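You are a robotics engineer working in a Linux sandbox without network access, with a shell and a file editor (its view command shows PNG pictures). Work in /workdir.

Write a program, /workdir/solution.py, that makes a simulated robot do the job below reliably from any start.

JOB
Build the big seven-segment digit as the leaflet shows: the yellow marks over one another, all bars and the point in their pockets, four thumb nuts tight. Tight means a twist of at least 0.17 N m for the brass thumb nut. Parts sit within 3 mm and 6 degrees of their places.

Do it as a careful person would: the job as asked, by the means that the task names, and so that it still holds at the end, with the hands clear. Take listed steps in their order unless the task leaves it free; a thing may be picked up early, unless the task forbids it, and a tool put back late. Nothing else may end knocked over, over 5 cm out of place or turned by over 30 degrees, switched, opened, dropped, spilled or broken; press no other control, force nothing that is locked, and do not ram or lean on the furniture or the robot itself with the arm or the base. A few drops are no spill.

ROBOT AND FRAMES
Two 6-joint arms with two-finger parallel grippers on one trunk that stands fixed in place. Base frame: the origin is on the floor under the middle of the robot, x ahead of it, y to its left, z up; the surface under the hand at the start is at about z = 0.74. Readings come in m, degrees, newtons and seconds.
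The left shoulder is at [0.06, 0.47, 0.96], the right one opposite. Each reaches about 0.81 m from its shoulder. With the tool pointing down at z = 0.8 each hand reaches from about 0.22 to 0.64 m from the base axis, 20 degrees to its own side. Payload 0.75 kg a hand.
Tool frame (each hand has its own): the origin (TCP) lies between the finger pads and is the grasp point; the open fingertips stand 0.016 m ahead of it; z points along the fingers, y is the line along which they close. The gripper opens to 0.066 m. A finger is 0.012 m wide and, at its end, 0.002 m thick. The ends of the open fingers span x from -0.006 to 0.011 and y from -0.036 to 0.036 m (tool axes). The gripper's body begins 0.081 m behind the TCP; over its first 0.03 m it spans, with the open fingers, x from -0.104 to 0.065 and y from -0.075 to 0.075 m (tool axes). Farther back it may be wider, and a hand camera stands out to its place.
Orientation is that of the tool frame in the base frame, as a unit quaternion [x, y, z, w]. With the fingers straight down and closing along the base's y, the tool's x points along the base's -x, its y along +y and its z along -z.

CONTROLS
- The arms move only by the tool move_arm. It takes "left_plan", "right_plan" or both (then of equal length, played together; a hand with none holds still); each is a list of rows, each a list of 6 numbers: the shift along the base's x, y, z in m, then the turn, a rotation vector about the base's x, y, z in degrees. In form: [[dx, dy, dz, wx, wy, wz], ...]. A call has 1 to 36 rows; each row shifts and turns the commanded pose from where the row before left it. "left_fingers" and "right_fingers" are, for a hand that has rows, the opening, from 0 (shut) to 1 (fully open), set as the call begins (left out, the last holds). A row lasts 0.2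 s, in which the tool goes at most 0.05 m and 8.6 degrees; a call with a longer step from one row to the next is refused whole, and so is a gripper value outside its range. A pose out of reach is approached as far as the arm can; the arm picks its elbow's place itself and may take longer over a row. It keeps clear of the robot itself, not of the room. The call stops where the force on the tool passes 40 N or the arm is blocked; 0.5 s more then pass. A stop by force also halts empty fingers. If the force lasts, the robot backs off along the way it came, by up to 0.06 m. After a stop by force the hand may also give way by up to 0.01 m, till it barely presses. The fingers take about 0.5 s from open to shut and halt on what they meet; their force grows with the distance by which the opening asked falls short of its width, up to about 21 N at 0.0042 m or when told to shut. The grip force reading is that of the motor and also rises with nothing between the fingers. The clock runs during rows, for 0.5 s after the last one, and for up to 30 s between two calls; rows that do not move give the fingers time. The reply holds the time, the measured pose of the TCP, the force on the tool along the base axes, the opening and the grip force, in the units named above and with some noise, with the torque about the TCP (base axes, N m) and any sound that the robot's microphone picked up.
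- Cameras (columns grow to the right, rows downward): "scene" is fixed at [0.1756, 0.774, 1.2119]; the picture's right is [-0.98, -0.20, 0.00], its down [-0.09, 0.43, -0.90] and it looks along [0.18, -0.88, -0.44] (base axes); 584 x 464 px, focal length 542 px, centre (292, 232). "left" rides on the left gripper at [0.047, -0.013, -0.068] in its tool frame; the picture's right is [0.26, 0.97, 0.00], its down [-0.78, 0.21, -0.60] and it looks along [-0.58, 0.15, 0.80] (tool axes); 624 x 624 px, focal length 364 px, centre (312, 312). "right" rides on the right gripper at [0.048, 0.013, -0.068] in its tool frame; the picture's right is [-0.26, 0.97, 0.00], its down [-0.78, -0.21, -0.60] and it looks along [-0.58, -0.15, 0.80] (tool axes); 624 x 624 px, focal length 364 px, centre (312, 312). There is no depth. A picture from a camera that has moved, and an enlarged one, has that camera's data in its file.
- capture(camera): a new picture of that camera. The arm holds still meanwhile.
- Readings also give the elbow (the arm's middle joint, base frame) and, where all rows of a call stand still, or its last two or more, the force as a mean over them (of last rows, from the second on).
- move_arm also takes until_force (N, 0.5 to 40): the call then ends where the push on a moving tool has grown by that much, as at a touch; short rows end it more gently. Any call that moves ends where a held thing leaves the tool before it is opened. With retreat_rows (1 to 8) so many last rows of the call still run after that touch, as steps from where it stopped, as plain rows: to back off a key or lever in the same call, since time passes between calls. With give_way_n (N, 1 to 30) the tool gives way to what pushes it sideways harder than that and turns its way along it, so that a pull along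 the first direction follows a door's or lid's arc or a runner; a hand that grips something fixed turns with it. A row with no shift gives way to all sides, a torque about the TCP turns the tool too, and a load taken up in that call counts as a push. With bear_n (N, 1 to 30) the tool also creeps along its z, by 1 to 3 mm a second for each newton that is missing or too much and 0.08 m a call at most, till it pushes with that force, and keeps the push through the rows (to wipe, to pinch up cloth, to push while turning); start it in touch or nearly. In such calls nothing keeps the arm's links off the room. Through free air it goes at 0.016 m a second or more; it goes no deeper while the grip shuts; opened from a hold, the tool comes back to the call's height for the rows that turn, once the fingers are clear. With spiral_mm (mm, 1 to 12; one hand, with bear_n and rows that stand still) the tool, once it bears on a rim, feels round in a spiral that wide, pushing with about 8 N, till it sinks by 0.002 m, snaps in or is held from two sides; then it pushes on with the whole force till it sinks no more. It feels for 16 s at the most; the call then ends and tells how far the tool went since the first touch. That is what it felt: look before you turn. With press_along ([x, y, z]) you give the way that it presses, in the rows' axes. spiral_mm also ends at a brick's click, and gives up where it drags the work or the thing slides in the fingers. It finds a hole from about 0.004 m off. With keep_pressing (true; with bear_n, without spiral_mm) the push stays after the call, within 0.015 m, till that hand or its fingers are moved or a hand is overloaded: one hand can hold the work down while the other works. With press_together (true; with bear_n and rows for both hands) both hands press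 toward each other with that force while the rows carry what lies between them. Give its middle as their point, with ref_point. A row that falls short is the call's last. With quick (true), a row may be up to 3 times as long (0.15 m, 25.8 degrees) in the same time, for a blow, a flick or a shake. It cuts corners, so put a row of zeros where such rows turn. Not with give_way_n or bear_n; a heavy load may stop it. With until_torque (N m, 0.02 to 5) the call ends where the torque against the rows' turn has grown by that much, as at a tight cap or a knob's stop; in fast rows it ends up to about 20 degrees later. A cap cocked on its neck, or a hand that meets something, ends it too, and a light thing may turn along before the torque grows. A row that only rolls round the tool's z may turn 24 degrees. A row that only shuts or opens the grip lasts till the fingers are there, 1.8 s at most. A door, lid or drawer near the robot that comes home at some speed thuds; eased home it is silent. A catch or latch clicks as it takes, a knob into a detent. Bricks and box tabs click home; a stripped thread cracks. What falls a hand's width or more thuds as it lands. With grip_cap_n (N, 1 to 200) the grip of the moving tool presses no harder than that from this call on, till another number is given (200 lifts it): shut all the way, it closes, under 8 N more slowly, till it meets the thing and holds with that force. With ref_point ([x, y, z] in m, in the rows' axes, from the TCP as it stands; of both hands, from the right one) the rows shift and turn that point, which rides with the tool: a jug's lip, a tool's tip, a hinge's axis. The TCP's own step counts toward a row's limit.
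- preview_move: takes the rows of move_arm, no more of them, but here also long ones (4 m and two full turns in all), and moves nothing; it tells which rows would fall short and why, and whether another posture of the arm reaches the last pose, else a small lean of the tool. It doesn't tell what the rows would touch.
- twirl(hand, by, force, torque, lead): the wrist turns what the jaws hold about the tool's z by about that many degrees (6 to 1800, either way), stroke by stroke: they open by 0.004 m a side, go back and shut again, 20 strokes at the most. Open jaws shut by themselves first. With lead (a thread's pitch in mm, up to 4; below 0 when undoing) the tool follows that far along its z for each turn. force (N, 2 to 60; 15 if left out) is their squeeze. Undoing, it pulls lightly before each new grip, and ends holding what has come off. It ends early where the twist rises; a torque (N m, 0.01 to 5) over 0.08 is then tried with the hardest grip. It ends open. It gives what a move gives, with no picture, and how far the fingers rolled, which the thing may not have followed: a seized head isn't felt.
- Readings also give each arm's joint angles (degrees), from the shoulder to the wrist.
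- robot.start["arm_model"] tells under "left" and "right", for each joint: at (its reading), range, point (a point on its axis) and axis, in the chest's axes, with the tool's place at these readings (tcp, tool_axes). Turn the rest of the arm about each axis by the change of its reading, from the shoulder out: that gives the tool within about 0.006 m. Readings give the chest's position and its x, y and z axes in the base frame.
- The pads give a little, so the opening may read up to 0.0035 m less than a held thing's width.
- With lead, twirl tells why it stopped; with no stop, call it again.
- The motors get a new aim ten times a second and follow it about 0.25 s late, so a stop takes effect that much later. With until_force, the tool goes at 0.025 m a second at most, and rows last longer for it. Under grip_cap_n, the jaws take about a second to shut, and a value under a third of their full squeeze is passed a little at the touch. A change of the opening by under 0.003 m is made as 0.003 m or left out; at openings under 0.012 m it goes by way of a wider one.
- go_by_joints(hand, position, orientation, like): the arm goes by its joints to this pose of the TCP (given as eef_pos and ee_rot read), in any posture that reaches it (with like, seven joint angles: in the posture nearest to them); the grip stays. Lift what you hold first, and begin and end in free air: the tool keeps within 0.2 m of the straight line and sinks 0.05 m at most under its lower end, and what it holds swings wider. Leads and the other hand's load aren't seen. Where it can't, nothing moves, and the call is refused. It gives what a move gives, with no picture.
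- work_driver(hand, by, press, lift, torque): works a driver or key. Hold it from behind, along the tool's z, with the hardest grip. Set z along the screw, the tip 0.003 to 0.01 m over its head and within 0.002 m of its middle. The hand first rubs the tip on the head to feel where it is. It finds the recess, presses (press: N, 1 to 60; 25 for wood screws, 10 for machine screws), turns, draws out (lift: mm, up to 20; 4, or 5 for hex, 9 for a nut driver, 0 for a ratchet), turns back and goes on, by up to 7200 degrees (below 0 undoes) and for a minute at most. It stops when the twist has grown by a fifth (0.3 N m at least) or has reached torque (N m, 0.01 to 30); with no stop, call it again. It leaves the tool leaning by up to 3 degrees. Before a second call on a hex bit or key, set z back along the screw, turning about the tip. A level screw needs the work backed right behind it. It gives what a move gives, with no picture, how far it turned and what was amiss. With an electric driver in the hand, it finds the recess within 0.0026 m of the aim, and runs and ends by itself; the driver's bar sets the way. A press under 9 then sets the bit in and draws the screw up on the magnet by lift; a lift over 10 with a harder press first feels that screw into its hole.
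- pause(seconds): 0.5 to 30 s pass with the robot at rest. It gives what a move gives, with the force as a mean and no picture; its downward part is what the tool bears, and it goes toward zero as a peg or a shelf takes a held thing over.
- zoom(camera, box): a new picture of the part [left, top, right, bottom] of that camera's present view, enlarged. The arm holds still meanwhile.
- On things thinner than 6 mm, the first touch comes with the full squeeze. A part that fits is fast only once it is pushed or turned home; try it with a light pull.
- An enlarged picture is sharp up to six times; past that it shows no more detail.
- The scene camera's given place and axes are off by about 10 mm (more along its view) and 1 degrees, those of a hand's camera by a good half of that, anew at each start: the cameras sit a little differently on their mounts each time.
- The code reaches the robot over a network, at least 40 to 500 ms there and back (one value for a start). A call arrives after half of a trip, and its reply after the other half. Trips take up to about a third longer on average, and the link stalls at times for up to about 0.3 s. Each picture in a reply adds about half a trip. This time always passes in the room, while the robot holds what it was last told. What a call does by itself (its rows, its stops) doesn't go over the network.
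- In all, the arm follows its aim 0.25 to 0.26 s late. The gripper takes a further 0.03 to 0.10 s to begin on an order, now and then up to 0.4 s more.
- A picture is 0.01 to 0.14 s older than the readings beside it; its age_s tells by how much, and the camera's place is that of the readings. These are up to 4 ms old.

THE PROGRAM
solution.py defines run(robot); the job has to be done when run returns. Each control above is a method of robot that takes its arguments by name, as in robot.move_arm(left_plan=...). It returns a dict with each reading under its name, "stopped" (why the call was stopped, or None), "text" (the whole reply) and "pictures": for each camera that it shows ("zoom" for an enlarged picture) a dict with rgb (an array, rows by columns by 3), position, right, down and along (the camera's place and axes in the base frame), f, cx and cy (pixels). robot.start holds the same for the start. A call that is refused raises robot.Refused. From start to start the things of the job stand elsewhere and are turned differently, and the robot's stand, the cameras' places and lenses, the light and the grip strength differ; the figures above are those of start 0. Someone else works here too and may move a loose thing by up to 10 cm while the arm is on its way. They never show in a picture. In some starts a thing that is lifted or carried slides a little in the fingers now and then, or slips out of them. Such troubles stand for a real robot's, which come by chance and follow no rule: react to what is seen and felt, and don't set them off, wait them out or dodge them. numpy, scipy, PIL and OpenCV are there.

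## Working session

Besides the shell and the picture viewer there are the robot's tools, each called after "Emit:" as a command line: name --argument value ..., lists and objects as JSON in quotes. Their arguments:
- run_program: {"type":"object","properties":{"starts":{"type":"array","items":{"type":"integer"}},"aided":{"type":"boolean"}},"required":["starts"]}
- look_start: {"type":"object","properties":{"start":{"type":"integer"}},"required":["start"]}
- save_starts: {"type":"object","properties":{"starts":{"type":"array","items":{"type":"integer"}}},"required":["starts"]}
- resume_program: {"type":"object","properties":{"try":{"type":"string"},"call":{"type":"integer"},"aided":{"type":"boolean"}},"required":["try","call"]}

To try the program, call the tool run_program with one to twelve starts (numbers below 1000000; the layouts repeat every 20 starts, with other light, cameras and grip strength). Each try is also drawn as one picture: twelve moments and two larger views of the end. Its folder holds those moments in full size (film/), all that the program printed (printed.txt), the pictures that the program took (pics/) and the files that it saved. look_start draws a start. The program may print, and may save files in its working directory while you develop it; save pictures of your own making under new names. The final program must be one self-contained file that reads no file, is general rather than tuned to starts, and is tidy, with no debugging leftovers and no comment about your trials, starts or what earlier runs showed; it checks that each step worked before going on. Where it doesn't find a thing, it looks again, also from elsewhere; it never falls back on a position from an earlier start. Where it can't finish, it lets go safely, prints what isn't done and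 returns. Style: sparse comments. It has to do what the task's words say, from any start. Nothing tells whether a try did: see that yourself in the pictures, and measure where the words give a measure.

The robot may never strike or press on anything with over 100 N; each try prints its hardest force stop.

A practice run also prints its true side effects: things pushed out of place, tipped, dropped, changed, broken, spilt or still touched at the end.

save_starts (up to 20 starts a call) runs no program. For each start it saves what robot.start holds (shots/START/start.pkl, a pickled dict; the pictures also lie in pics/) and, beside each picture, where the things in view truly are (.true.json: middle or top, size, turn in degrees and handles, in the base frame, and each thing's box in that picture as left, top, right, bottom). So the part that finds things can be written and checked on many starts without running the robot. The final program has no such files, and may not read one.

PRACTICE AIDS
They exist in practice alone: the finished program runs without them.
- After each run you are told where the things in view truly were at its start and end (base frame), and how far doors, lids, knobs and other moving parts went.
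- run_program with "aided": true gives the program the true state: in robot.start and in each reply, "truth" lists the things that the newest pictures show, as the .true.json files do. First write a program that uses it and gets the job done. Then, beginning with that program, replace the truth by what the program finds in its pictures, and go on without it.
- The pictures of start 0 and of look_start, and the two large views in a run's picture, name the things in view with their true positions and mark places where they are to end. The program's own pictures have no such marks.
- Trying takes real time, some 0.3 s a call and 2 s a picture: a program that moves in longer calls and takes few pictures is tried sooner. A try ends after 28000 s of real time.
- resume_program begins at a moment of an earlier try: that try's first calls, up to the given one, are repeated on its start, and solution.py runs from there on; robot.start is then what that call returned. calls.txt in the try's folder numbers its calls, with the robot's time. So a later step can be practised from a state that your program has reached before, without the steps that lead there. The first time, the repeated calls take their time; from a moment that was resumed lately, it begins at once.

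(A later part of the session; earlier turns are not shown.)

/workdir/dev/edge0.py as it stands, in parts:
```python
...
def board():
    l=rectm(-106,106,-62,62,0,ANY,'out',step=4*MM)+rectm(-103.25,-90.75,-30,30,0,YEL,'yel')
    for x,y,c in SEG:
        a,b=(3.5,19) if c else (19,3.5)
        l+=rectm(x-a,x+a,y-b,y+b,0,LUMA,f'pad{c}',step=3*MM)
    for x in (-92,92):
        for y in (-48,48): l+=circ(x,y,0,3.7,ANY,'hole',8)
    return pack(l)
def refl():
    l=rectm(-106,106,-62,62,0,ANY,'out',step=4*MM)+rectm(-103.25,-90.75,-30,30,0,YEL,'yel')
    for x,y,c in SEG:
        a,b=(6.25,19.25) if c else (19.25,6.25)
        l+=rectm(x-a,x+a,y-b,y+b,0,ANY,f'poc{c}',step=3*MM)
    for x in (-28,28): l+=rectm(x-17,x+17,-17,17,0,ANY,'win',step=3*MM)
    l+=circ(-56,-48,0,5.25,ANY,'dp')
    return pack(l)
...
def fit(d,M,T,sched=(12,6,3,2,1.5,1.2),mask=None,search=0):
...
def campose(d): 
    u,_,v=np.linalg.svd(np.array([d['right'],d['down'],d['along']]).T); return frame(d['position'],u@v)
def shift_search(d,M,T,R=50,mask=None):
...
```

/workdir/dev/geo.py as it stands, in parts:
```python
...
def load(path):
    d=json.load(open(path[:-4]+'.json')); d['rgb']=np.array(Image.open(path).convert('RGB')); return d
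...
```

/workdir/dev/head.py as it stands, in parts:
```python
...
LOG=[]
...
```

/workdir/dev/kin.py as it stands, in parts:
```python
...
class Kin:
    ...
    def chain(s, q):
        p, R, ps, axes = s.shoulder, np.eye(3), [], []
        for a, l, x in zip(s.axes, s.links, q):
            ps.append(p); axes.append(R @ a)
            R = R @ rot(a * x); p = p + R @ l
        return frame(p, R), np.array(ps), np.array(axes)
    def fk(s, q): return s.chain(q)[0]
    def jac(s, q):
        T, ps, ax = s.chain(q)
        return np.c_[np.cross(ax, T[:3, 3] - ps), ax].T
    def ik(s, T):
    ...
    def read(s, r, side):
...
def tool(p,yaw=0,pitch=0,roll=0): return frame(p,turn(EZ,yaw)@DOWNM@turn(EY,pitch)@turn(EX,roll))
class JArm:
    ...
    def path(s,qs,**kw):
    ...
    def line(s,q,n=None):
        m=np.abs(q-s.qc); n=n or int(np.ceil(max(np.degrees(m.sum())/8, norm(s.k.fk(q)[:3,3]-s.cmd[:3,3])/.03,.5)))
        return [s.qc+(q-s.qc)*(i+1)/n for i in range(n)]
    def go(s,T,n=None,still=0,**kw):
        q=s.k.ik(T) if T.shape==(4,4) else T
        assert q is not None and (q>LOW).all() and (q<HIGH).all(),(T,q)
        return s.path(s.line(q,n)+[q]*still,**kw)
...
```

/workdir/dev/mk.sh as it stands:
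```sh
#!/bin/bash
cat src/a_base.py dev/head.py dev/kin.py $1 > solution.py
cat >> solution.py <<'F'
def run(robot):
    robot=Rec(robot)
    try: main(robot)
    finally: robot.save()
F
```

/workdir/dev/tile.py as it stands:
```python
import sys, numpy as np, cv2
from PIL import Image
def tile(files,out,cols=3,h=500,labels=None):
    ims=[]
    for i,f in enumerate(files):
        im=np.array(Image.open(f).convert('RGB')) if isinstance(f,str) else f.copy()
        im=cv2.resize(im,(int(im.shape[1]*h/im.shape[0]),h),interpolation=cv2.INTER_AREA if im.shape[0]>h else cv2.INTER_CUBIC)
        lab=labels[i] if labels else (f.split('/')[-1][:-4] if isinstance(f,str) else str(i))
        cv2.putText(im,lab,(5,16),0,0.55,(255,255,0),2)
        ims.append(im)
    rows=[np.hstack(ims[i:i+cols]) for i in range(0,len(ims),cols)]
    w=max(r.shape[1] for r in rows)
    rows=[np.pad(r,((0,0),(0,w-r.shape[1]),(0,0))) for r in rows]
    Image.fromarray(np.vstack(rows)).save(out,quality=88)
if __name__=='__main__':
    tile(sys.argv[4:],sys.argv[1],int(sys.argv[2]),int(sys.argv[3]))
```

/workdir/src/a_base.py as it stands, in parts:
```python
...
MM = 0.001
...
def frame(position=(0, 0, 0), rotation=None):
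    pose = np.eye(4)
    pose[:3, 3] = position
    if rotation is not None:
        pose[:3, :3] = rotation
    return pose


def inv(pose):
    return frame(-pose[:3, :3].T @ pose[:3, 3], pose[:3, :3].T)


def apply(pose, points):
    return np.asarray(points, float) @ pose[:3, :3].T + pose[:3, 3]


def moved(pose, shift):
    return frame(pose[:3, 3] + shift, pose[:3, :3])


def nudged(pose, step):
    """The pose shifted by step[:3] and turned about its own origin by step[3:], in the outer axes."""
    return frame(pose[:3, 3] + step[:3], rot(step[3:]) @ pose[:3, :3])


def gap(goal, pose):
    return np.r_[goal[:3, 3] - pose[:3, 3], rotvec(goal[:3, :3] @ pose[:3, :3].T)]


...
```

```bash
cd /workdir/dev; cat > m2.py <<'E'
from edge0 import *
exec(open('kin.py').read())
import pickle,glob,sys
np.set_printoptions(suppress=True,linewidth=200,precision=2)
out={}
for run in ('005_start0','005_start9','005_start1'):
    L=pickle.load(open(f'../runs/{run}/log.pkl','rb'))
    t=[x for x in L[0][2]['truth'] if 'board' in x['name']][0]['centre']
    files=[f for f in sorted(glob.glob(f'../runs/{run}/pics/*.png')) if '000_' not in f]
    caps=[i for i,l in enumerate(L) if l[0]=='capture']
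    assert len(caps)==len(files)
    for i,f in zip(caps,files):
        side=L[i][1]['camera']; k=Kin(side)
        M,W=(board(),frame((t[0],t[1],.759))) if side=='left' else (refl(),frame((t[0],t[1]-.31,.761)))
        d=load(f); C=campose(d)
        T=shift_search(d,M,inv(C)@W,R=48)
        T,res,ok,sc,uv=fit(d,M,T,(12,12,8,6,4,3,2,2,1.5,1.5))
        q=k.read(L[i-1][2],side)
        out.setdefault((run,side),[]).append(dict(q=q,qc=L[i-1][2]['qc'],Ct=W@inv(T),C=C,med=np.median(abs(res[ok])),n=(ok&(abs(res)<.7)).sum()))
pickle.dump(out,open('m2.pkl','wb'))
print(L[caps[0]][2].keys())
for key in list(out)[:2]:
    print(key)
    for o in out[key][:12]:
        g=gap(o['Ct'],o['C']); print(o['n'],g[:3]*1000,np.degrees(g[3:]),'lag',np.degrees(o['q']-o['qc'][-1]))
for key in out: print(key,[int(o['n']) for o in out[key][12:]])
E
python3 m2.py
```

```text
dict_keys(['stopped', 'text', 'taken', 'truth', 'pictures'])
('005_start0', 'left')
402 [ 0.2  -8.45 -2.18] [0.02 0.07 3.04] lag [ 0.16 -0.69  0.98  0.31 -0.78 -0.07]
394 [ 0.1  -8.53 -1.85] [0.02 0.09 3.06] lag [-0.26 -0.67  0.93  0.49 -0.37 -0.02]
393 [ 0.03 -8.39 -2.2 ] [ 0.06 -0.02  3.05] lag [-0.14  0.47  0.83  0.25 -0.09  0.06]
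390 [ 0.13 -8.46 -2.04] [0.01 0.08 3.05] lag [-0.17 -1.03  0.79  0.37 -0.53  0.08]
395 [ 0.28 -8.35 -2.03] [-0.    0.06  3.06] lag [-0.18 -0.64  0.85  0.39  0.12  0.07]
390 [ 0.01 -9.1  -2.  ] [0.04 0.08 3.06] lag [-0.16 -0.65  0.48  0.27 -0.36  0.09]
396 [ 0.27 -8.53 -2.02] [-0.01  0.1   3.03] lag [-0.14 -0.65  0.54  0.62 -0.28 -0.03]
389 [ 0.2  -8.34 -1.94] [0.01 0.07 3.03] lag [-0.17 -0.54  0.53  0.28 -0.26 -0.06]
397 [ 0.06 -8.59 -1.82] [0.04 0.05 3.06] lag [-0.18 -0.51  0.55  0.5  -0.09 -0.04]
395 [-0.01 -8.65 -2.12] [0.   0.06 3.06] lag [-0.15 -0.45  0.74  0.39 -0.45 -0.02]
398 [ 0.09 -8.31 -1.9 ] [0.02 0.09 3.04] lag [-0.14 -0.44  0.74  0.57 -0.34  0.19]
399 [ 0.06 -8.49 -1.87] [0.02 0.07 3.06] lag [-0.14 -0.43  0.73  0.46 -0.25 -0.86]
('005_start0', 'right')
502 [5.53 6.96 5.6 ] [ 1.7   0.08 -2.11] lag [ 0.37 -0.69  0.78  0.11  0.05  0.04]
487 [5.99 7.19 5.42] [ 1.63  0.04 -2.13] lag [-0.2  -0.66  0.74  0.08 -0.06  0.08]
492 [5.91 7.04 5.41] [ 1.66  0.07 -2.14] lag [-0.12  0.58  0.53  0.13  0.16 -0.  ]
479 [5.92 7.12 5.53] [ 1.64  0.07 -2.13] lag [-0.12 -0.89  0.48  0.03 -0.16  0.07]
493 [5.77 7.28 5.62] [ 1.59  0.07 -2.11] lag [-0.08 -0.62  0.73 -0.02  0.21  0.09]
477 [5.79 7.04 5.59] [ 1.7   0.06 -2.13] lag [-0.09 -0.52  0.31  0.03 -0.24  0.08]
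484 [5.97 6.75 5.76] [ 1.67  0.09 -2.11] lag [-0.09 -0.52  0.33  0.18  0.04  0.07]
473 [5.95 6.94 5.65] [ 1.7   0.09 -2.12] lag [-0.07 -0.52  0.35 -0.28  0.06 -0.02]
482 [5.84 7.13 5.57] [ 1.64  0.04 -2.11] lag [-0.09 -0.52  0.35  0.11  0.16 -0.03]
480 [5.77 6.73 5.49] [ 1.7   0.06 -2.11] lag [-0.09 -0.5   0.38  0.12 -0.23 -0.03]
485 [5.89 6.7  5.44] [ 1.68  0.08 -2.1 ] lag [-0.07 -0.5   0.53 -0.    0.03  0.33]
488 [5.98 7.36 5.74] [ 1.61  0.06 -2.13] lag [-0.08 -0.51  0.53  0.01  0.03 -0.33]
('005_start0', 'left') [438, 427, 384, 421, 341, 428, 366, 413, 414, 402, 389, 404, 434, 368, 392, 411, 427, 412]
('005_start0', 'right') [537, 549, 509, 547, 540, 517, 510, 501, 517, 499, 497, 522, 527, 496, 518, 505, 491, 504]
('005_start9', 'left') [393, 363, 359, 348, 335, 365, 374, 322, 388, 342, 363, 343, 365, 385, 336, 340, 368, 367]
('005_start9', 'right') [444, 476, 483, 502, 473, 480, 472, 485, 472, 483, 491, 476, 473, 492, 486, 438, 483, 470]
('005_start1', 'left') [428, 401, 416, 344, 343, 413, 417, 353, 416, 402, 394, 384, 396, 427, 359, 392, 400, 383]
('005_start1', 'right') [522, 492, 503, 503, 526, 495, 540, 495, 508, 491, 502, 500, 489, 489, 485, 525, 518, 516]
```

```bash
cd /workdir/dev; cat > m3.py <<'E'
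from edge0 import *
exec(open('kin.py').read())
import pickle
from scipy.optimize import least_squares
np.set_printoptions(suppress=True,linewidth=220,precision=2)
out=pickle.load(open('m2.pkl','rb'))
def grav(k,q):
    T,ps,ax=k.chain(q)
    pts=[(1,(ps[1]+ps[2])/2,.8),(2,ps[2]+(ps[4]-ps[2])*.35,.32),(3,ps[2]+(ps[4]-ps[2])*.85,.41),(4,apply(T,[0,0,-.15]),.115),(5,apply(T,[-.012,0,-.095]),.55)]
    tau=np.zeros(6)
    for l,p,m in pts:
        for j in range(l+1): tau[j]+=ax[j]@np.cross(p-ps[j],[0,0,-9.81*m])
    return tau
if __name__=='__main__':
  for key,D in out.items():
    k=Kin(key[1]); D=D[10:]
    N=np.mean([inv(k.fk(o['q']))@o['C'] for o in D],0); u,_,v=np.linalg.svd(N[:3,:3]); N[:3,:3]=u@v
    if key[0]=='005_start0': print(np.round(N,5).tolist())
    for o in D: o['g']=grav(k,o['q'])
    for name,use in (('offs',[]),('+comp',[0]),('+sign',[1]),('both',[0,1]),('all',[0,1,2])):
        def res(x):
            r=[]
            for o in D:
                q=o['q']+x[:6]
                if 0 in use: q=q+x[15:21]*o['g']
                if 1 in use: q=q+x[21:27]*np.tanh(o['g']/.02)
                if 2 in use: q=q+x[27:33]*(o['q']-D[0]['q'])
                C=moved(k.fk(q)@nudged(N,x[6:12]),x[12:15]); g=gap(o['Ct'],C); r+=list(g[:3]*1000)+list(g[3:]*1000*.25)
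            return np.r_[r,x[:12]*3,x[12:15]*300,x[15:]*10]
        s=least_squares(res,np.zeros(33)); r=s.fun[:6*len(D)].reshape(-1,6); x=s.x
        print(key[0][4:],key[1][0],name,'rms mm',r[:,:3].std().round(2),'deg',np.degrees(r[:,3:].std()/250).round(2),*(['off',np.degrees(x[:6]),'cam',x[6:9]*1000,np.degrees(x[9:12]),'w',x[12:15]*1000,'\n    c',np.degrees(x[15:21]),'b',np.degrees(x[21:27]),'s',np.degrees(x[27:])] if name in('both',) else []))
E
python3 m3.py
```

```text
[[0.25727, -0.77515, -0.57702, 0.04757], [0.96634, 0.20648, 0.15347, -0.0126], [0.00018, -0.59708, 0.80218, -0.06782], [0.0, 0.0, 0.0, 1.0]]
start0 l offs rms mm 0.36 deg 0.1
start0 l +comp rms mm 0.36 deg 0.08
start0 l +sign rms mm 0.36 deg 0.09
start0 l both rms mm 0.36 deg 0.08 off [-0.15  0.01 -0.9   0.33 -0.94  1.43] cam [-0.16 -5.33 -0.62] [-0.61  0.14 -1.42] w [-2.24  0.07 -1.16] 
    c [ 0.    0.01  0.37 -0.51 -0.3  -0.  ] b [ 0.    0.   -0.08  0.   -0.01  0.02] s [0. 0. 0. 0. 0. 0.]
start0 l all rms mm 0.36 deg 0.08
[[-0.25553, -0.77564, -0.57713, 0.04776], [0.9668, -0.20508, -0.15244, 0.01269], [-0.00011, -0.59692, 0.8023, -0.06755], [0.0, 0.0, 0.0, 1.0]]
start0 r offs rms mm 0.41 deg 0.09
start0 r +comp rms mm 0.39 deg 0.09
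start0 r +sign rms mm 0.4 deg 0.09
start0 r both rms mm 0.39 deg 0.09 off [-0.65 -0.36  0.67  2.29 -0.78  0.37] cam [-6.54  6.12 -1.6 ] [ 0.27 -0.71  0.35] w [-1.54 -1.87  2.07] 
    c [ 0.    0.02 -0.14  0.04 -0.19 -0.  ] b [-0.   -0.03  0.06  0.01  0.03 -0.16] s [0. 0. 0. 0. 0. 0.]
start0 r all rms mm 0.37 deg 0.08
start9 l offs rms mm 0.55 deg 0.13
start9 l +comp rms mm 0.55 deg 0.13
start9 l +sign rms mm 0.54 deg 0.13
start9 l both rms mm 0.55 deg 0.12 off [-0.09 -0.19  0.31 -0.   -2.86  0.45] cam [2.83 2.93 6.95] [-0.05 -0.49 -0.46] w [-8.31 -0.29 -0.01] 
    c [ 0.    0.02  0.01 -0.83 -0.38  0.  ] b [-0.   -0.02  0.03  0.08  0.01  0.23] s [0. 0. 0. 0. 0. 0.]
start9 l all rms mm 0.55 deg 0.12
start9 r offs rms mm 0.53 deg 0.12
start9 r +comp rms mm 0.53 deg 0.11
start9 r +sign rms mm 0.52 deg 0.11
start9 r both rms mm 0.53 deg 0.11 off [ 0.73 -0.06 -0.07 -2.1  -0.83 -0.28] cam [ 2.66 -4.75 -6.61] [-0.34 -0.   -0.26] w [-2.79  1.76  3.5 ] 
    c [-0.    0.    0.05  0.32 -0.36  0.02] b [-0.   -0.01 -0.01  0.04  0.05  0.89] s [0. 0. 0. 0. 0. 0.]
start9 r all rms mm 0.53 deg 0.1
start1 l offs rms mm 0.41 deg 0.09
start1 l +comp rms mm 0.4 deg 0.09
start1 l +sign rms mm 0.4 deg 0.09
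start1 l both rms mm 0.4 deg 0.09 off [ 0.54 -0.14  0.39 -1.93 -0.6  -0.96] cam [ 3.01 -0.65 -6.74] [-0.66 -0.46  0.96] w [-1.8  -2.21 -1.47] 
    c [ 0.    0.01 -0.09 -0.02 -0.29 -0.  ] b [ 0.   -0.01  0.04  0.02  0.01 -0.08] s [0. 0. 0. 0. 0. 0.]
start1 l all rms mm 0.41 deg 0.09
start1 r offs rms mm 0.57 deg 0.13
start1 r +comp rms mm 0.56 deg 0.13
start1 r +sign rms mm 0.57 deg 0.13
start1 r both rms mm 0.56 deg 0.13 off [-0.72 -0.1   0.41  2.43  0.26 -1.22] cam [-5.37 -1.31  3.24] [-0.13  0.25 -1.22] w [ 1.57 -1.88  2.86] 
    c [ 0.   -0.01 -0.08 -0.61 -0.59  0.  ] b [ 0.   -0.01  0.04  0.06  0.04  0.08] s [0. 0. 0. 0. 0. 0.]
start1 r all rms mm 0.57 deg 0.12
```

```bash
cd /workdir/dev
python3 -c "import matplotlib; print(matplotlib.__version__)"; cat > plot.py <<'E'
import numpy as np, cv2
from PIL import Image
COL=[(200,0,0),(0,120,0),(0,0,220),(200,120,0),(160,0,160),(0,150,150),(90,90,90)]
def panel(series,title='',w=750,h=230,dots=True):
    im=np.full((h,w,3),255,'u1')
    xs=np.concatenate([np.asarray(s[0],float) for s in series]); ys=np.concatenate([np.asarray(s[1],float) for s in series])
    x0,x1,y0,y1=np.nanmin(xs),np.nanmax(xs)+1e-9,np.nanmin(ys),np.nanmax(ys)+1e-9
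    f=lambda x,y:(int(45+(x-x0)/(x1-x0)*(w-55)),int(h-18-(y-y0)/(y1-y0)*(h-36)))
    def ticks(a,b):
        st=10**np.floor(np.log10((b-a)/2)); st*= 5 if (b-a)/st>14 else 2 if (b-a)/st>7 else 1
        return np.arange(np.ceil(a/st),b/st)*st
    for y in ticks(y0,y1): cv2.line(im,f(x0,y),f(x1,y),(215,215,215)); cv2.putText(im,f'{y:.3g}',(0,f(x0,y)[1]+4),0,.38,(0,0,0))
    for x in ticks(x0,x1): cv2.line(im,f(x,y0),f(x,y1),(215,215,215)); cv2.putText(im,f'{x:.3g}',(f(x,y0)[0]-8,h-3),0,.38,(0,0,0))
    for i,s in enumerate(series):
        pts=[f(x,y) for x,y in zip(s[0],s[1]) if np.isfinite(y)]
        if len(s)<3: cv2.polylines(im,[np.array(pts)],False,COL[i%7],1,cv2.LINE_AA)
        if dots:
            for p in pts: cv2.circle(im,p,2,COL[i%7],-1)
    cv2.putText(im,title,(50,12),0,.45,(0,0,0)); return im
def save(panels,cols=2,out='/workdir/view/a.png'):
    while len(panels)%cols: panels.append(panels[0]*0+255)
    Image.fromarray(np.vstack([np.hstack(panels[i:i+cols]) for i in range(0,len(panels),cols)])).save(out)
E
python3 - <<'E'
exec(open('/workdir/src/a_base.py').read()); exec(open('kin.py').read())
import pickle
from plot import *
L=pickle.load(open('../runs/004_start0/log.pkl','rb'))
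k=Kin('left'); Q=[];C=[]
for n,kw,r in L[2:99]:
    Q.append(k.read(r,'left')); C.append(k.ik(frame(r['cmd'][1],Rotation.from_quat(r['cmd'][2]).as_matrix())))
Q=np.degrees(Q);C=np.degrees(C); t=np.arange(len(Q))
save([panel([(t,C[:,j]),(t,Q[:,j])],f'J{j+1} red cmd green read') for j in range(6)])
E
```

```text
Traceback (most recent call last):
  File "<string>", line 1, in <module>
    import matplotlib; print(matplotlib.__version__)
    ^^^^^^^^^^^^^^^^^
ModuleNotFoundError: No module named 'matplotlib'
```

View /workdir/view/a.png

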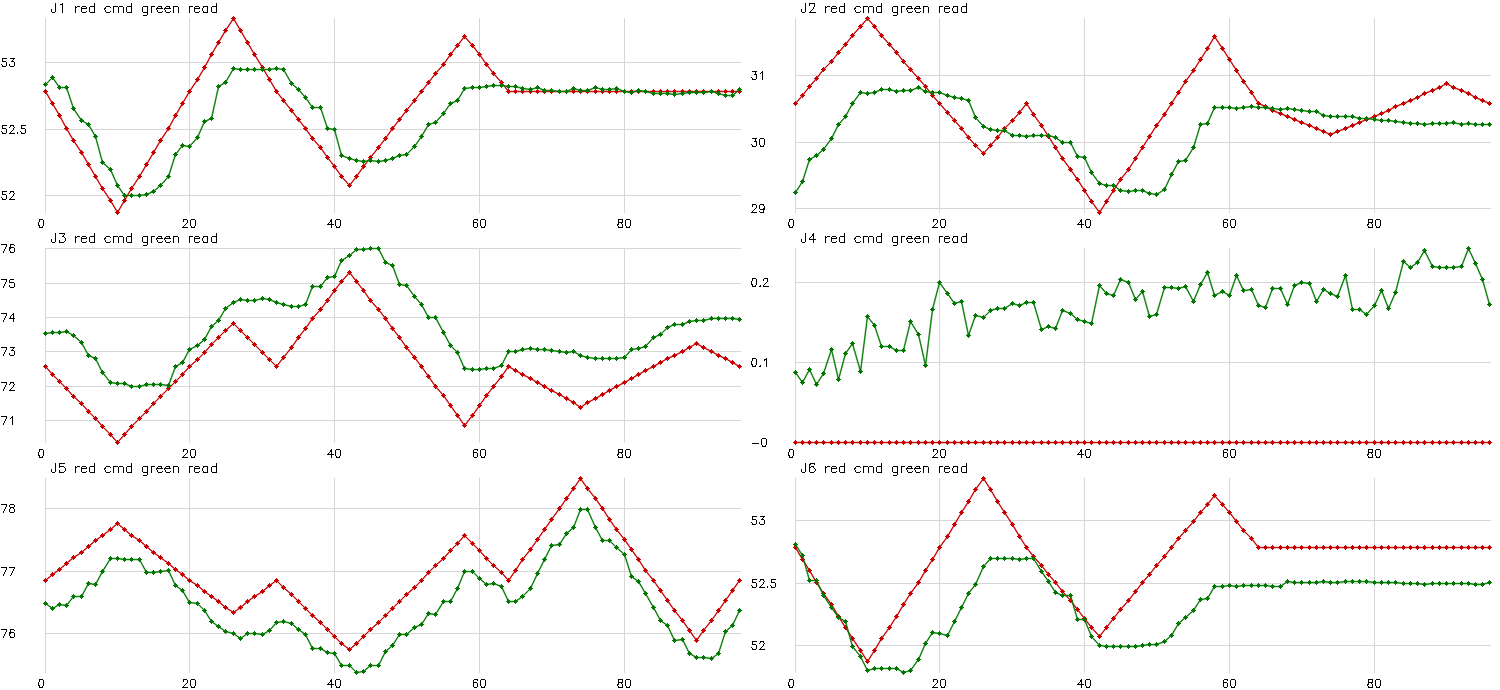

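```bash
cd /workdir; cat > dev/x3.py <<'E'
OFF={'left':np.radians([-0.15,0.01,-1.3,0.33,-0.7,1.43]),'right':np.radians([-0.65,-0.36,0.8,2.29,-0.7,0.37])}
WO={'left':np.array([-2.24,0.07,-1.16])*MM,'right':np.array([-1.54,-1.87,2.07])*MM}
def true(A): return moved(A.k.fk(A.q()+OFF[A.side]),WO[A.side])
def servo(A,T,n=4,**kw):
    goal=A.k.ik(moved(T,-WO[A.side]))-OFF[A.side]
    A.go(goal,still=1,**kw)
    for i in range(n):
        A.path([A.qc+(goal-A.q())*.9]*2)
    print('servo',np.round(gap(T,true(A))[:3]*1000,1))
def zoomat(robot,side,p,size):
    d=robot.capture(camera=side)['pictures'][side]
    X=np.array([d['right'],d['down'],d['along']])@(np.array(p)-d['position']); u=X[:2]/X[2]*d['f']+312
    u=np.clip(u,size/2,624-size/2)
    robot.zoom(camera=side,box=[int(u[0]-size/2),int(u[1]-size/2),int(u[0]+size/2),int(u[1]+size/2)])
def main(robot):
    L=JArm(robot,'left'); R=JArm(robot,'right')
    L.go(tool((.28,.25,1.0))); R.go(tool((.30,-.3,1.0)))
    for A,p in ((L,(.36,.22,.83)),(R,(.33,-.08,.83))):
        A.go(tool(np.array(p)+[0,0,.08],0,20)); A.go(tool(p,0,20))
        for o in (1,.75,.5,.38,.22,0):
            A.path([A.qc]*4,**{A.side+'_fingers':o}); robot.capture(camera=A.side); print(A.side,o,A.r[A.side+'_gripper_width'],A.r[A.side+'_grasp_force'])
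        A.go(tool(np.array(p)+[0,0,.12]),**{A.side+'_fingers':1})
    R.go(tool((.30,-.3,.95)))
    L.go(tool((.29,.23,.86))); L.go(tool((.29,.23,.785))); zoomat(robot,'left',(.293,.231,.76),200)
    L.go(tool((.335,.25,.79))); zoomat(robot,'left',(.338,.251,.76),160)
    L.go(tool((.33,.1,.9))); L.go(tool((.285,-.025,.88),-50,-25)); L.go(tool((.285,-.025,.835),-50,-25)); zoomat(robot,'left',(.293,-.032,.795),280);
    L.go(tool((.285,-.025,.9),-50,-25)); L.go(tool((.33,.2,.95)))
    servo(R,tool((.399,-.345,.81),90),2,right_fingers=.5); zoomat(robot,'right',(.399,-.345,.765),260)
    servo(R,tool((.399,-.345,.776),90)); robot.capture(camera='right')
    R.path([R.qc]*5,right_fingers=0); robot.capture(camera='right'); print(R.r['right_gripper_width'],R.r['right_grasp_force'])
    R.go(tool((.399,-.345,.86),90)); R.go(tool((.33,-.06,.97),90)); robot.capture(camera='right')
    L.go(tool((.33,.13,.92),-90,-50),still=1)
    for yaw in (90,45,0):
        R.go(tool((.33,-.06,.97),yaw),still=1); zoomat(robot,'left',(.33,-.06,.955),150)
    L.go(tool((.28,.25,1.0)))
    R.go(tool((.399,-.345,.86),90)); servo(R,tool((.399,-.345,.777),90)); R.path([R.qc]*4,right_fingers=.5); R.go(tool((.399,-.345,.88),90))
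    R.go(tool((.33,-.128,.88)),right_fingers=0); servo(R,tool((.293,-.15,.80),0),2); robot.capture(camera='right')
    for i in range(5):
        R.go(moved(R.cmd,[0,.008,0])); print(np.round(true(R)[:3,3],4),R.r['right_force'])
    robot.capture(camera='right')
    R.go(moved(R.cmd,[0,-.04,0])); R.go(tool((.33,-.128,.92)),right_fingers=1); robot.capture(camera='right')
E
dev/mk.sh dev/x3.py; cd dev; python3 - <<'E'
exec(open('/workdir/src/a_base.py').read()); exec(open('kin.py').read())
import pickle
np.set_printoptions(suppress=True,linewidth=220,precision=2)
L=pickle.load(open('../runs/004_start0/log.pkl','rb'))
k=Kin('left'); Q=[];Tq=[]
for n,kw,r in L[2:99]:
    q=k.read(r,'left'); Q.append(q-k.ik(frame(r['cmd'][1],Rotation.from_quat(r['cmd'][2]).as_matrix()))); Tq.append(k.jac(q).T@np.r_[r['left_force'],r['left_torque']])
Q=np.array(Q);Tq=np.array(Tq)
for j in range(6):
    c=np.polyfit(Q[:,j],Tq[:,j],1); print(j+1,'kp',c[0].round(1),'zero at',np.degrees(-c[1]/c[0]).round(2),'res',np.std(Tq[:,j]-np.polyval(c,Q[:,j])).round(3),'range',Tq[:,j].min().round(2),Tq[:,j].max().round(2))
E
```

```text
1 kp 31.4 zero at -0.09 res 0.232 range -0.6 0.63
2 kp -12.7 zero at 0.3 res 0.541 range -1.16 1.52
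3 kp 140.6 zero at 1.14 res 0.544 range -2.05 2.3
4 kp -17.3 zero at 0.17 res 0.115 range -0.32 0.25
5 kp -207.4 zero at -0.52 res 0.639 range -1.44 1.33
6 kp 8.5 zero at -0.35 res 0.021 range -0.09 0.09
```

Emit:
run_program --starts '[0]' --aided true

```text
start 0: the program ran to its end; ended at 143 s after 98 calls; force stops 0; side effects: none; picture: runs/006_start0/film.png
truly, at the start (base frame, m): green lamp board middle [0.385, 0.075, 0.765], turned -90.0 degrees; black reflector middle [0.385, -0.235, 0.759], turned -90.0 degrees; red decimal point middle [0.452, -0.435, 0.76], turned 37.0 degrees; red segment bar middle [0.295, -0.345, 0.76], turned -90.0 degrees; red segment bar middle [0.295, -0.42, 0.76], turned -90.0 degrees; red segment bar middle [0.347, -0.345, 0.76], turned -90.0 degrees; red segment bar middle [0.347, -0.42, 0.76], turned -90.0 degrees; red segment bar middle [0.399, -0.345, 0.76], turned -90.0 degrees; red segment bar middle [0.399, -0.42, 0.76], turned -90.0 degrees; red segment bar middle [0.451, -0.345, 0.76], turned -90.0 degrees; white spacer middle [0.385, 0.21, 0.759], turned -107.0 degrees; white spacer middle [0.445, 0.201, 0.759], turned 56.0 degrees; white spacer middle [0.338, 0.251, 0.759], turned -104.0 degrees; white spacer middle [0.269, 0.297, 0.759], turned -108.0 degrees; brass thumb nut middle [0.293, 0.231, 0.756], turned 104.0 degrees; brass thumb nut middle [0.31, 0.321, 0.747], turned -73.0 degrees
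truly, at the end (base frame, m): green lamp board middle [0.392, 0.093, 0.765], turned -90.0 degrees; black reflector middle [0.39, -0.217, 0.759], turned -90.0 degrees; red decimal point middle [0.455, -0.418, 0.76], turned 36.0 degrees; red segment bar middle [0.299, -0.326, 0.76], turned -90.0 degrees; red segment bar middle [0.298, -0.401, 0.76], turned -90.0 degrees; red segment bar middle [0.351, -0.327, 0.76], turned -90.0 degrees; red segment bar middle [0.35, -0.402, 0.76], turned -90.0 degrees; red segment bar middle [0.405, -0.327, 0.76], turned -90.0 degrees; red segment bar middle [0.402, -0.402, 0.76], turned -90.0 degrees; red segment bar middle [0.455, -0.328, 0.76], turned -90.0 degrees; white spacer middle [0.393, 0.228, 0.759], turned -107.0 degrees; white spacer middle [0.453, 0.218, 0.759], turned 55.0 degrees; white spacer middle [0.347, 0.269, 0.759], turned -105.0 degrees; white spacer middle [0.278, 0.316, 0.759], turned -109.0 degrees; brass thumb nut middle [0.302, 0.25, 0.756], turned 103.0 degrees; brass thumb nut middle [0.311, 0.33, 0.747], turned -68.0 degrees
left 1 0.0659 0.0
left 0.75 0.05 0.1
left 0.5 0.0331 0.1
left 0.38 0.0251 0.1
left 0.22 0.015 0.1
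left 0 0.0 16.5
right 1 0.0659 0.0
right 0.75 0.05 0.1
right 0.5 0.0331 0.0
right 0.38 0.0251 0.0
right 0.22 0.015 0.1
right 0 0.0 16.3
servo [-2.8  1.4 -0.4]
servo [1.  0.6 1.7]
0.0131 20.4
servo [ 0.9 -0.2  1.4]
servo [1.2 0.3 0.6]
[ 0.2922 -0.1436  0.8   ] [-1.5, -3.5, 1.1]
[ 0.2929 -0.1438  0.7994] [-5.7, -13.3, 9.0]
[ 0.2936 -0.1416  0.7997] [-9.9, -20.4, 15.8]
[ 0.2968 -0.1307  0.7996] [-2.0, -10.2, 7.3]
[ 0.2988 -0.1235  0.7995] [-3.0, -15.2, 8.8]
```

```bash
cd /workdir
ls runs/006_start0/pics/*.png | xargs -n1 basename | tr '\n' ' '; python3 dev/tile.py view/a.jpg 3 560 $(ls runs/006_start0/pics/*zoom.png) $(ls runs/006_start0/pics/*right.png | sed -n '9p;11p')
```

```text
000_left.png 000_right.png 000_scene.png 008_left.png 010_left.png 012_left.png 015_left.png 017_left.png 019_left.png 026_right.png 028_right.png 030_right.png 033_right.png 035_right.png 038_right.png 044_left.png 045_zoom.png 048_left.png 049_zoom.png 054_left.png 055_zoom.png 063_right.png 064_zoom.png 071_right.png 073_right.png 077_right.png 082_left.png 083_zoom.png 085_left.png 086_zoom.png 089_left.png 090_zoom.png 109_right.png 116_right.png 119_right.png 
```

View /workdir/view/a.jpg

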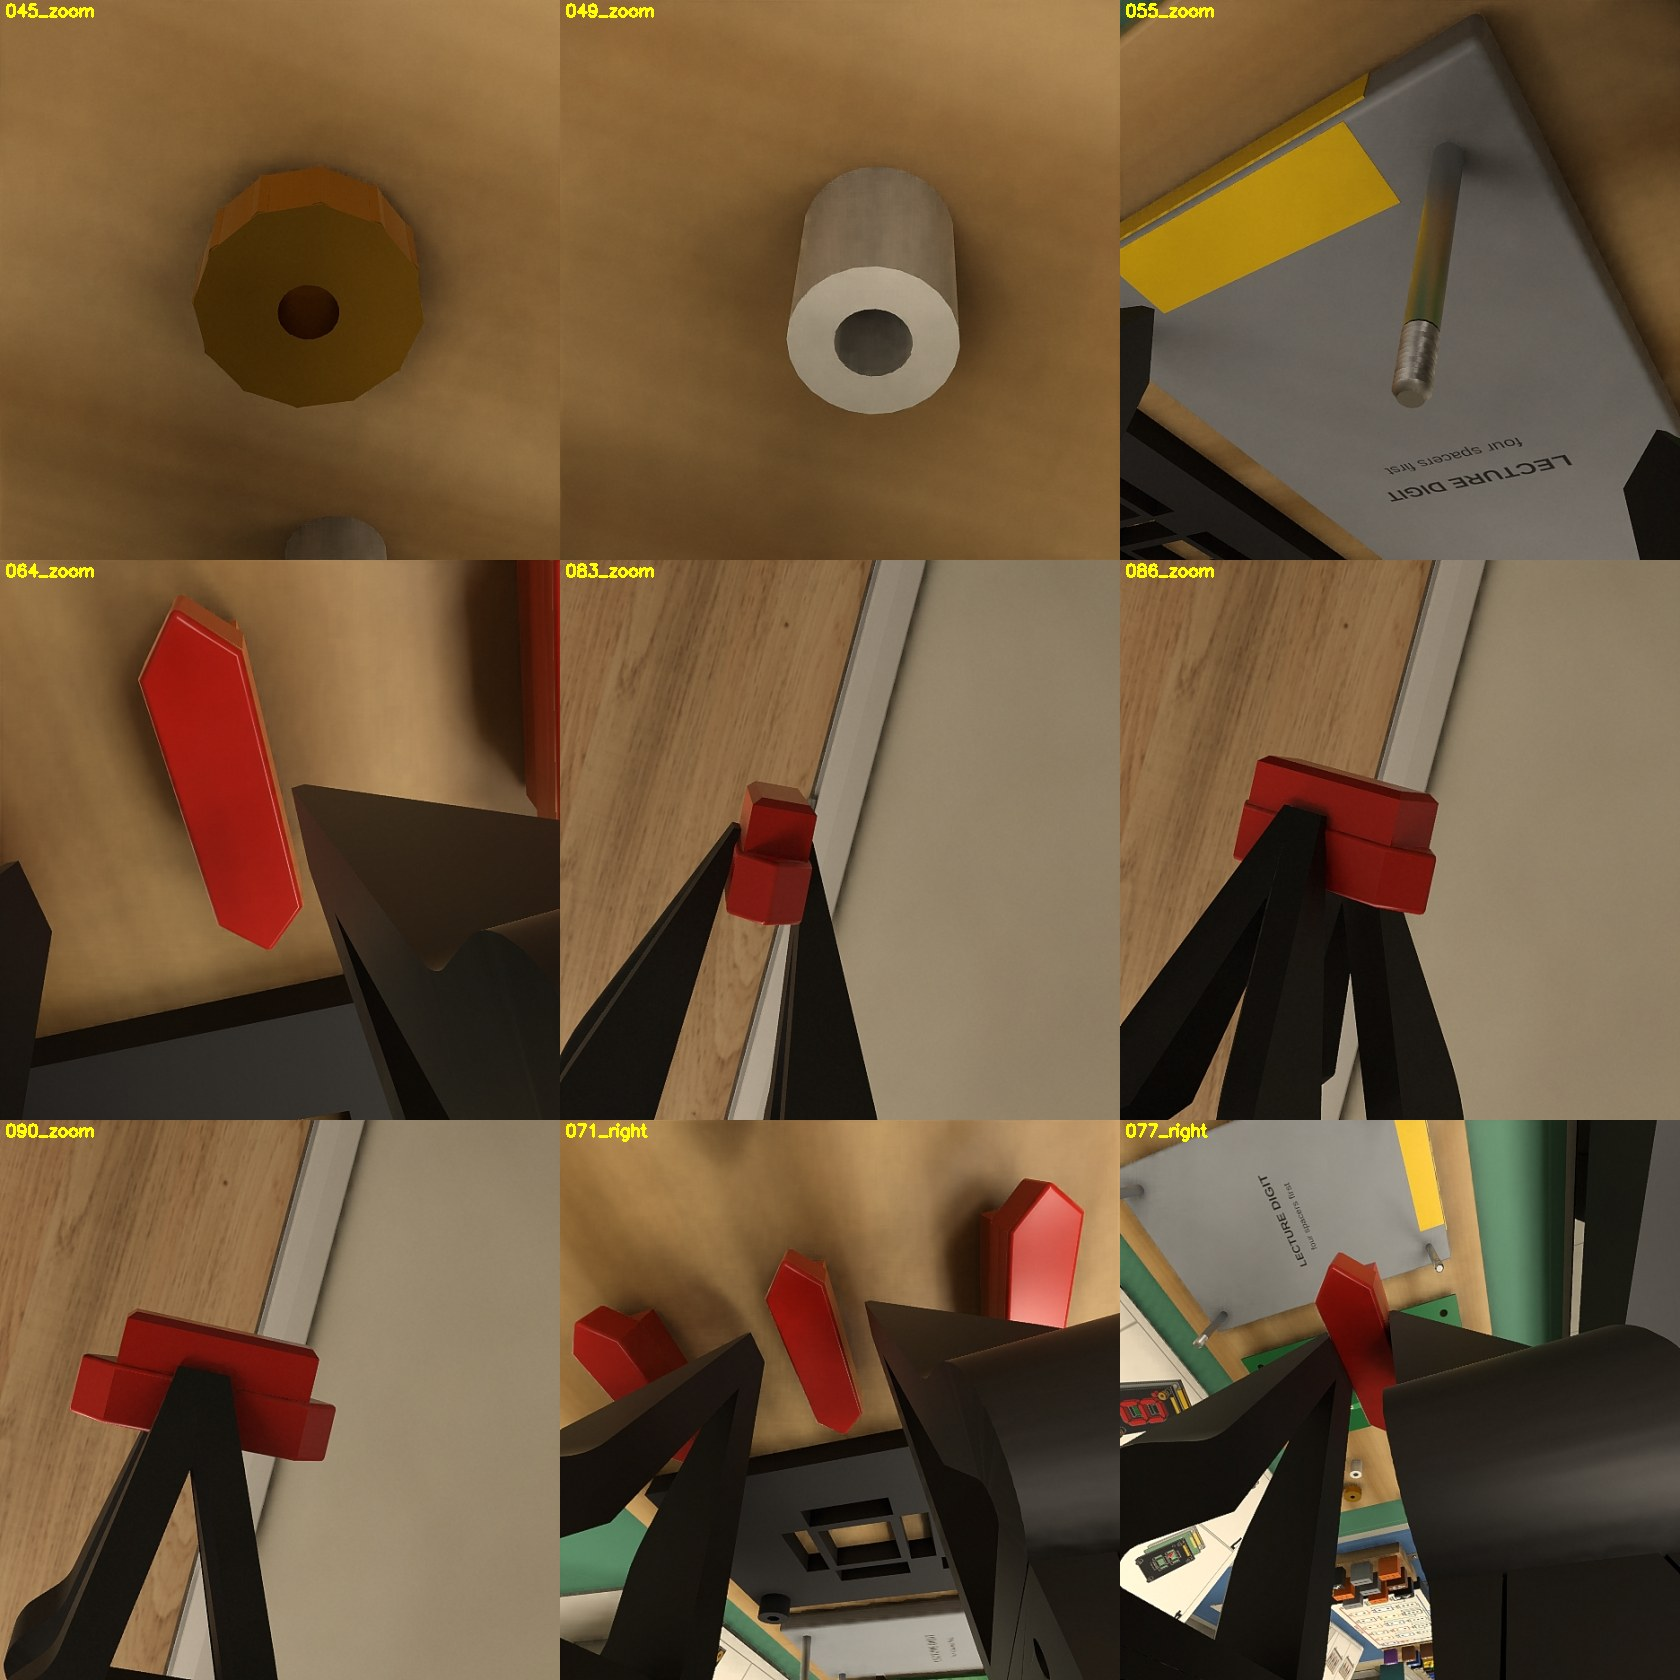

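```bash
cd /workdir; python3 - <<'E'
import sys; sys.path.insert(0,'dev')
from tile import *
fs=['008_left','012_left','015_left','017_left','026_right','030_right','033_right','035_right']
ims=[]
for f in fs:
    im=np.array(Image.open(f'runs/006_start0/pics/{f}.png').convert('RGB'))
    im=(255*(im/255.)**.6).astype('u1')
    ims.append(im)
tile(ims,'view/a.jpg',4,416,fs)
E
```

```text
(no output)
```

View /workdir/view/a.jpg

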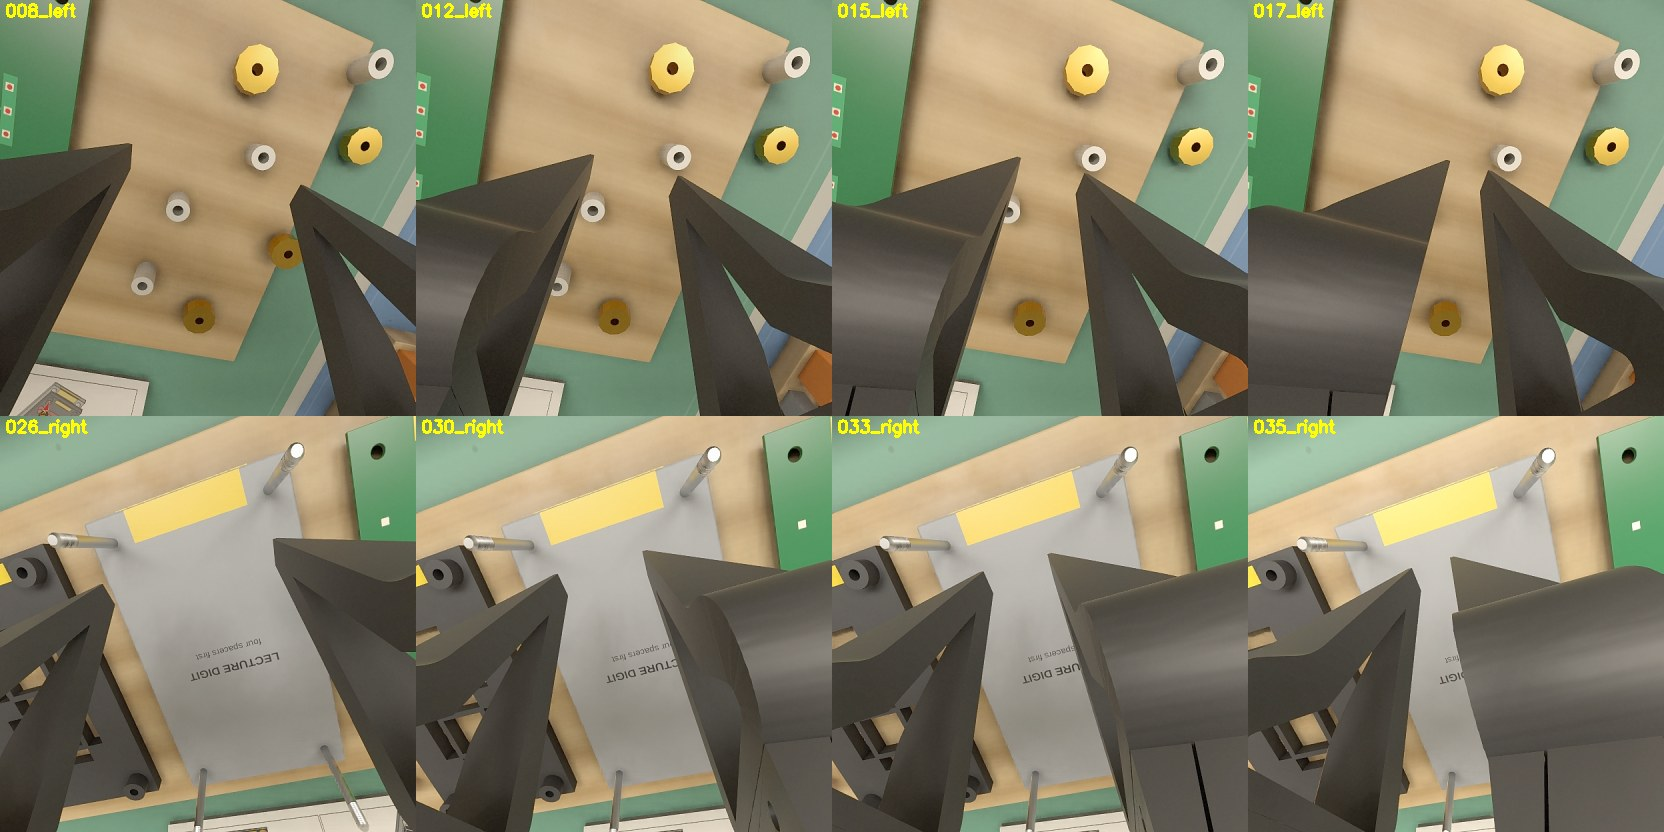

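```bash
cd /workdir
cat > dev/x4.py <<'E'
def main(robot):
    L=JArm(robot,'left'); R=JArm(robot,'right')
    t0=time.time()
    for A,B,s in ((L,R,1),(R,L,-1)):
        B.go(tool((.25,-.45*s,1.0)))
        for p,yaw,pitch in (((.30,.33,.88),0,0),((.42,.25,.88),0,0),((.40,.05,.89),0,0),((.50,-.02,.90),-45,-25)):
            T=tool((p[0],p[1]*s,p[2]),yaw*s,pitch); A.go(moved(T,[0,0,.04])); A.go(T,still=2); q0=A.qc.copy()
            x=0
            for st,n in ((.2,8),(.05,6),(-.3,6),(-.1,10),(.4,4),(.1,6)):
                for i in range(n):
                    x+=st; A.path([q0+np.radians(x)*np.array([.5,1,-1,.5,.5,.5])]); LOG[-1][2]['sweep']=1
    print(time.time()-t0)
    if robot.start['left_eef_pos'][0]==0.2841:
        R.go(tool((.25,-.3,1.0))); L.go(tool((.30,.25,1.0))); L.go(tool((.33,.17,.95),-90,-55),still=1,left_fingers=1)
        for yaw,o in ((0,1),(0,.22),(90,1),(90,.22),(-90,.22)):
            R.go(tool((.33,-.14,.90),yaw),still=3,right_fingers=o); robot.capture(camera='left')
E
dev/mk.sh dev/x4.py
```

```text
(no output)
```

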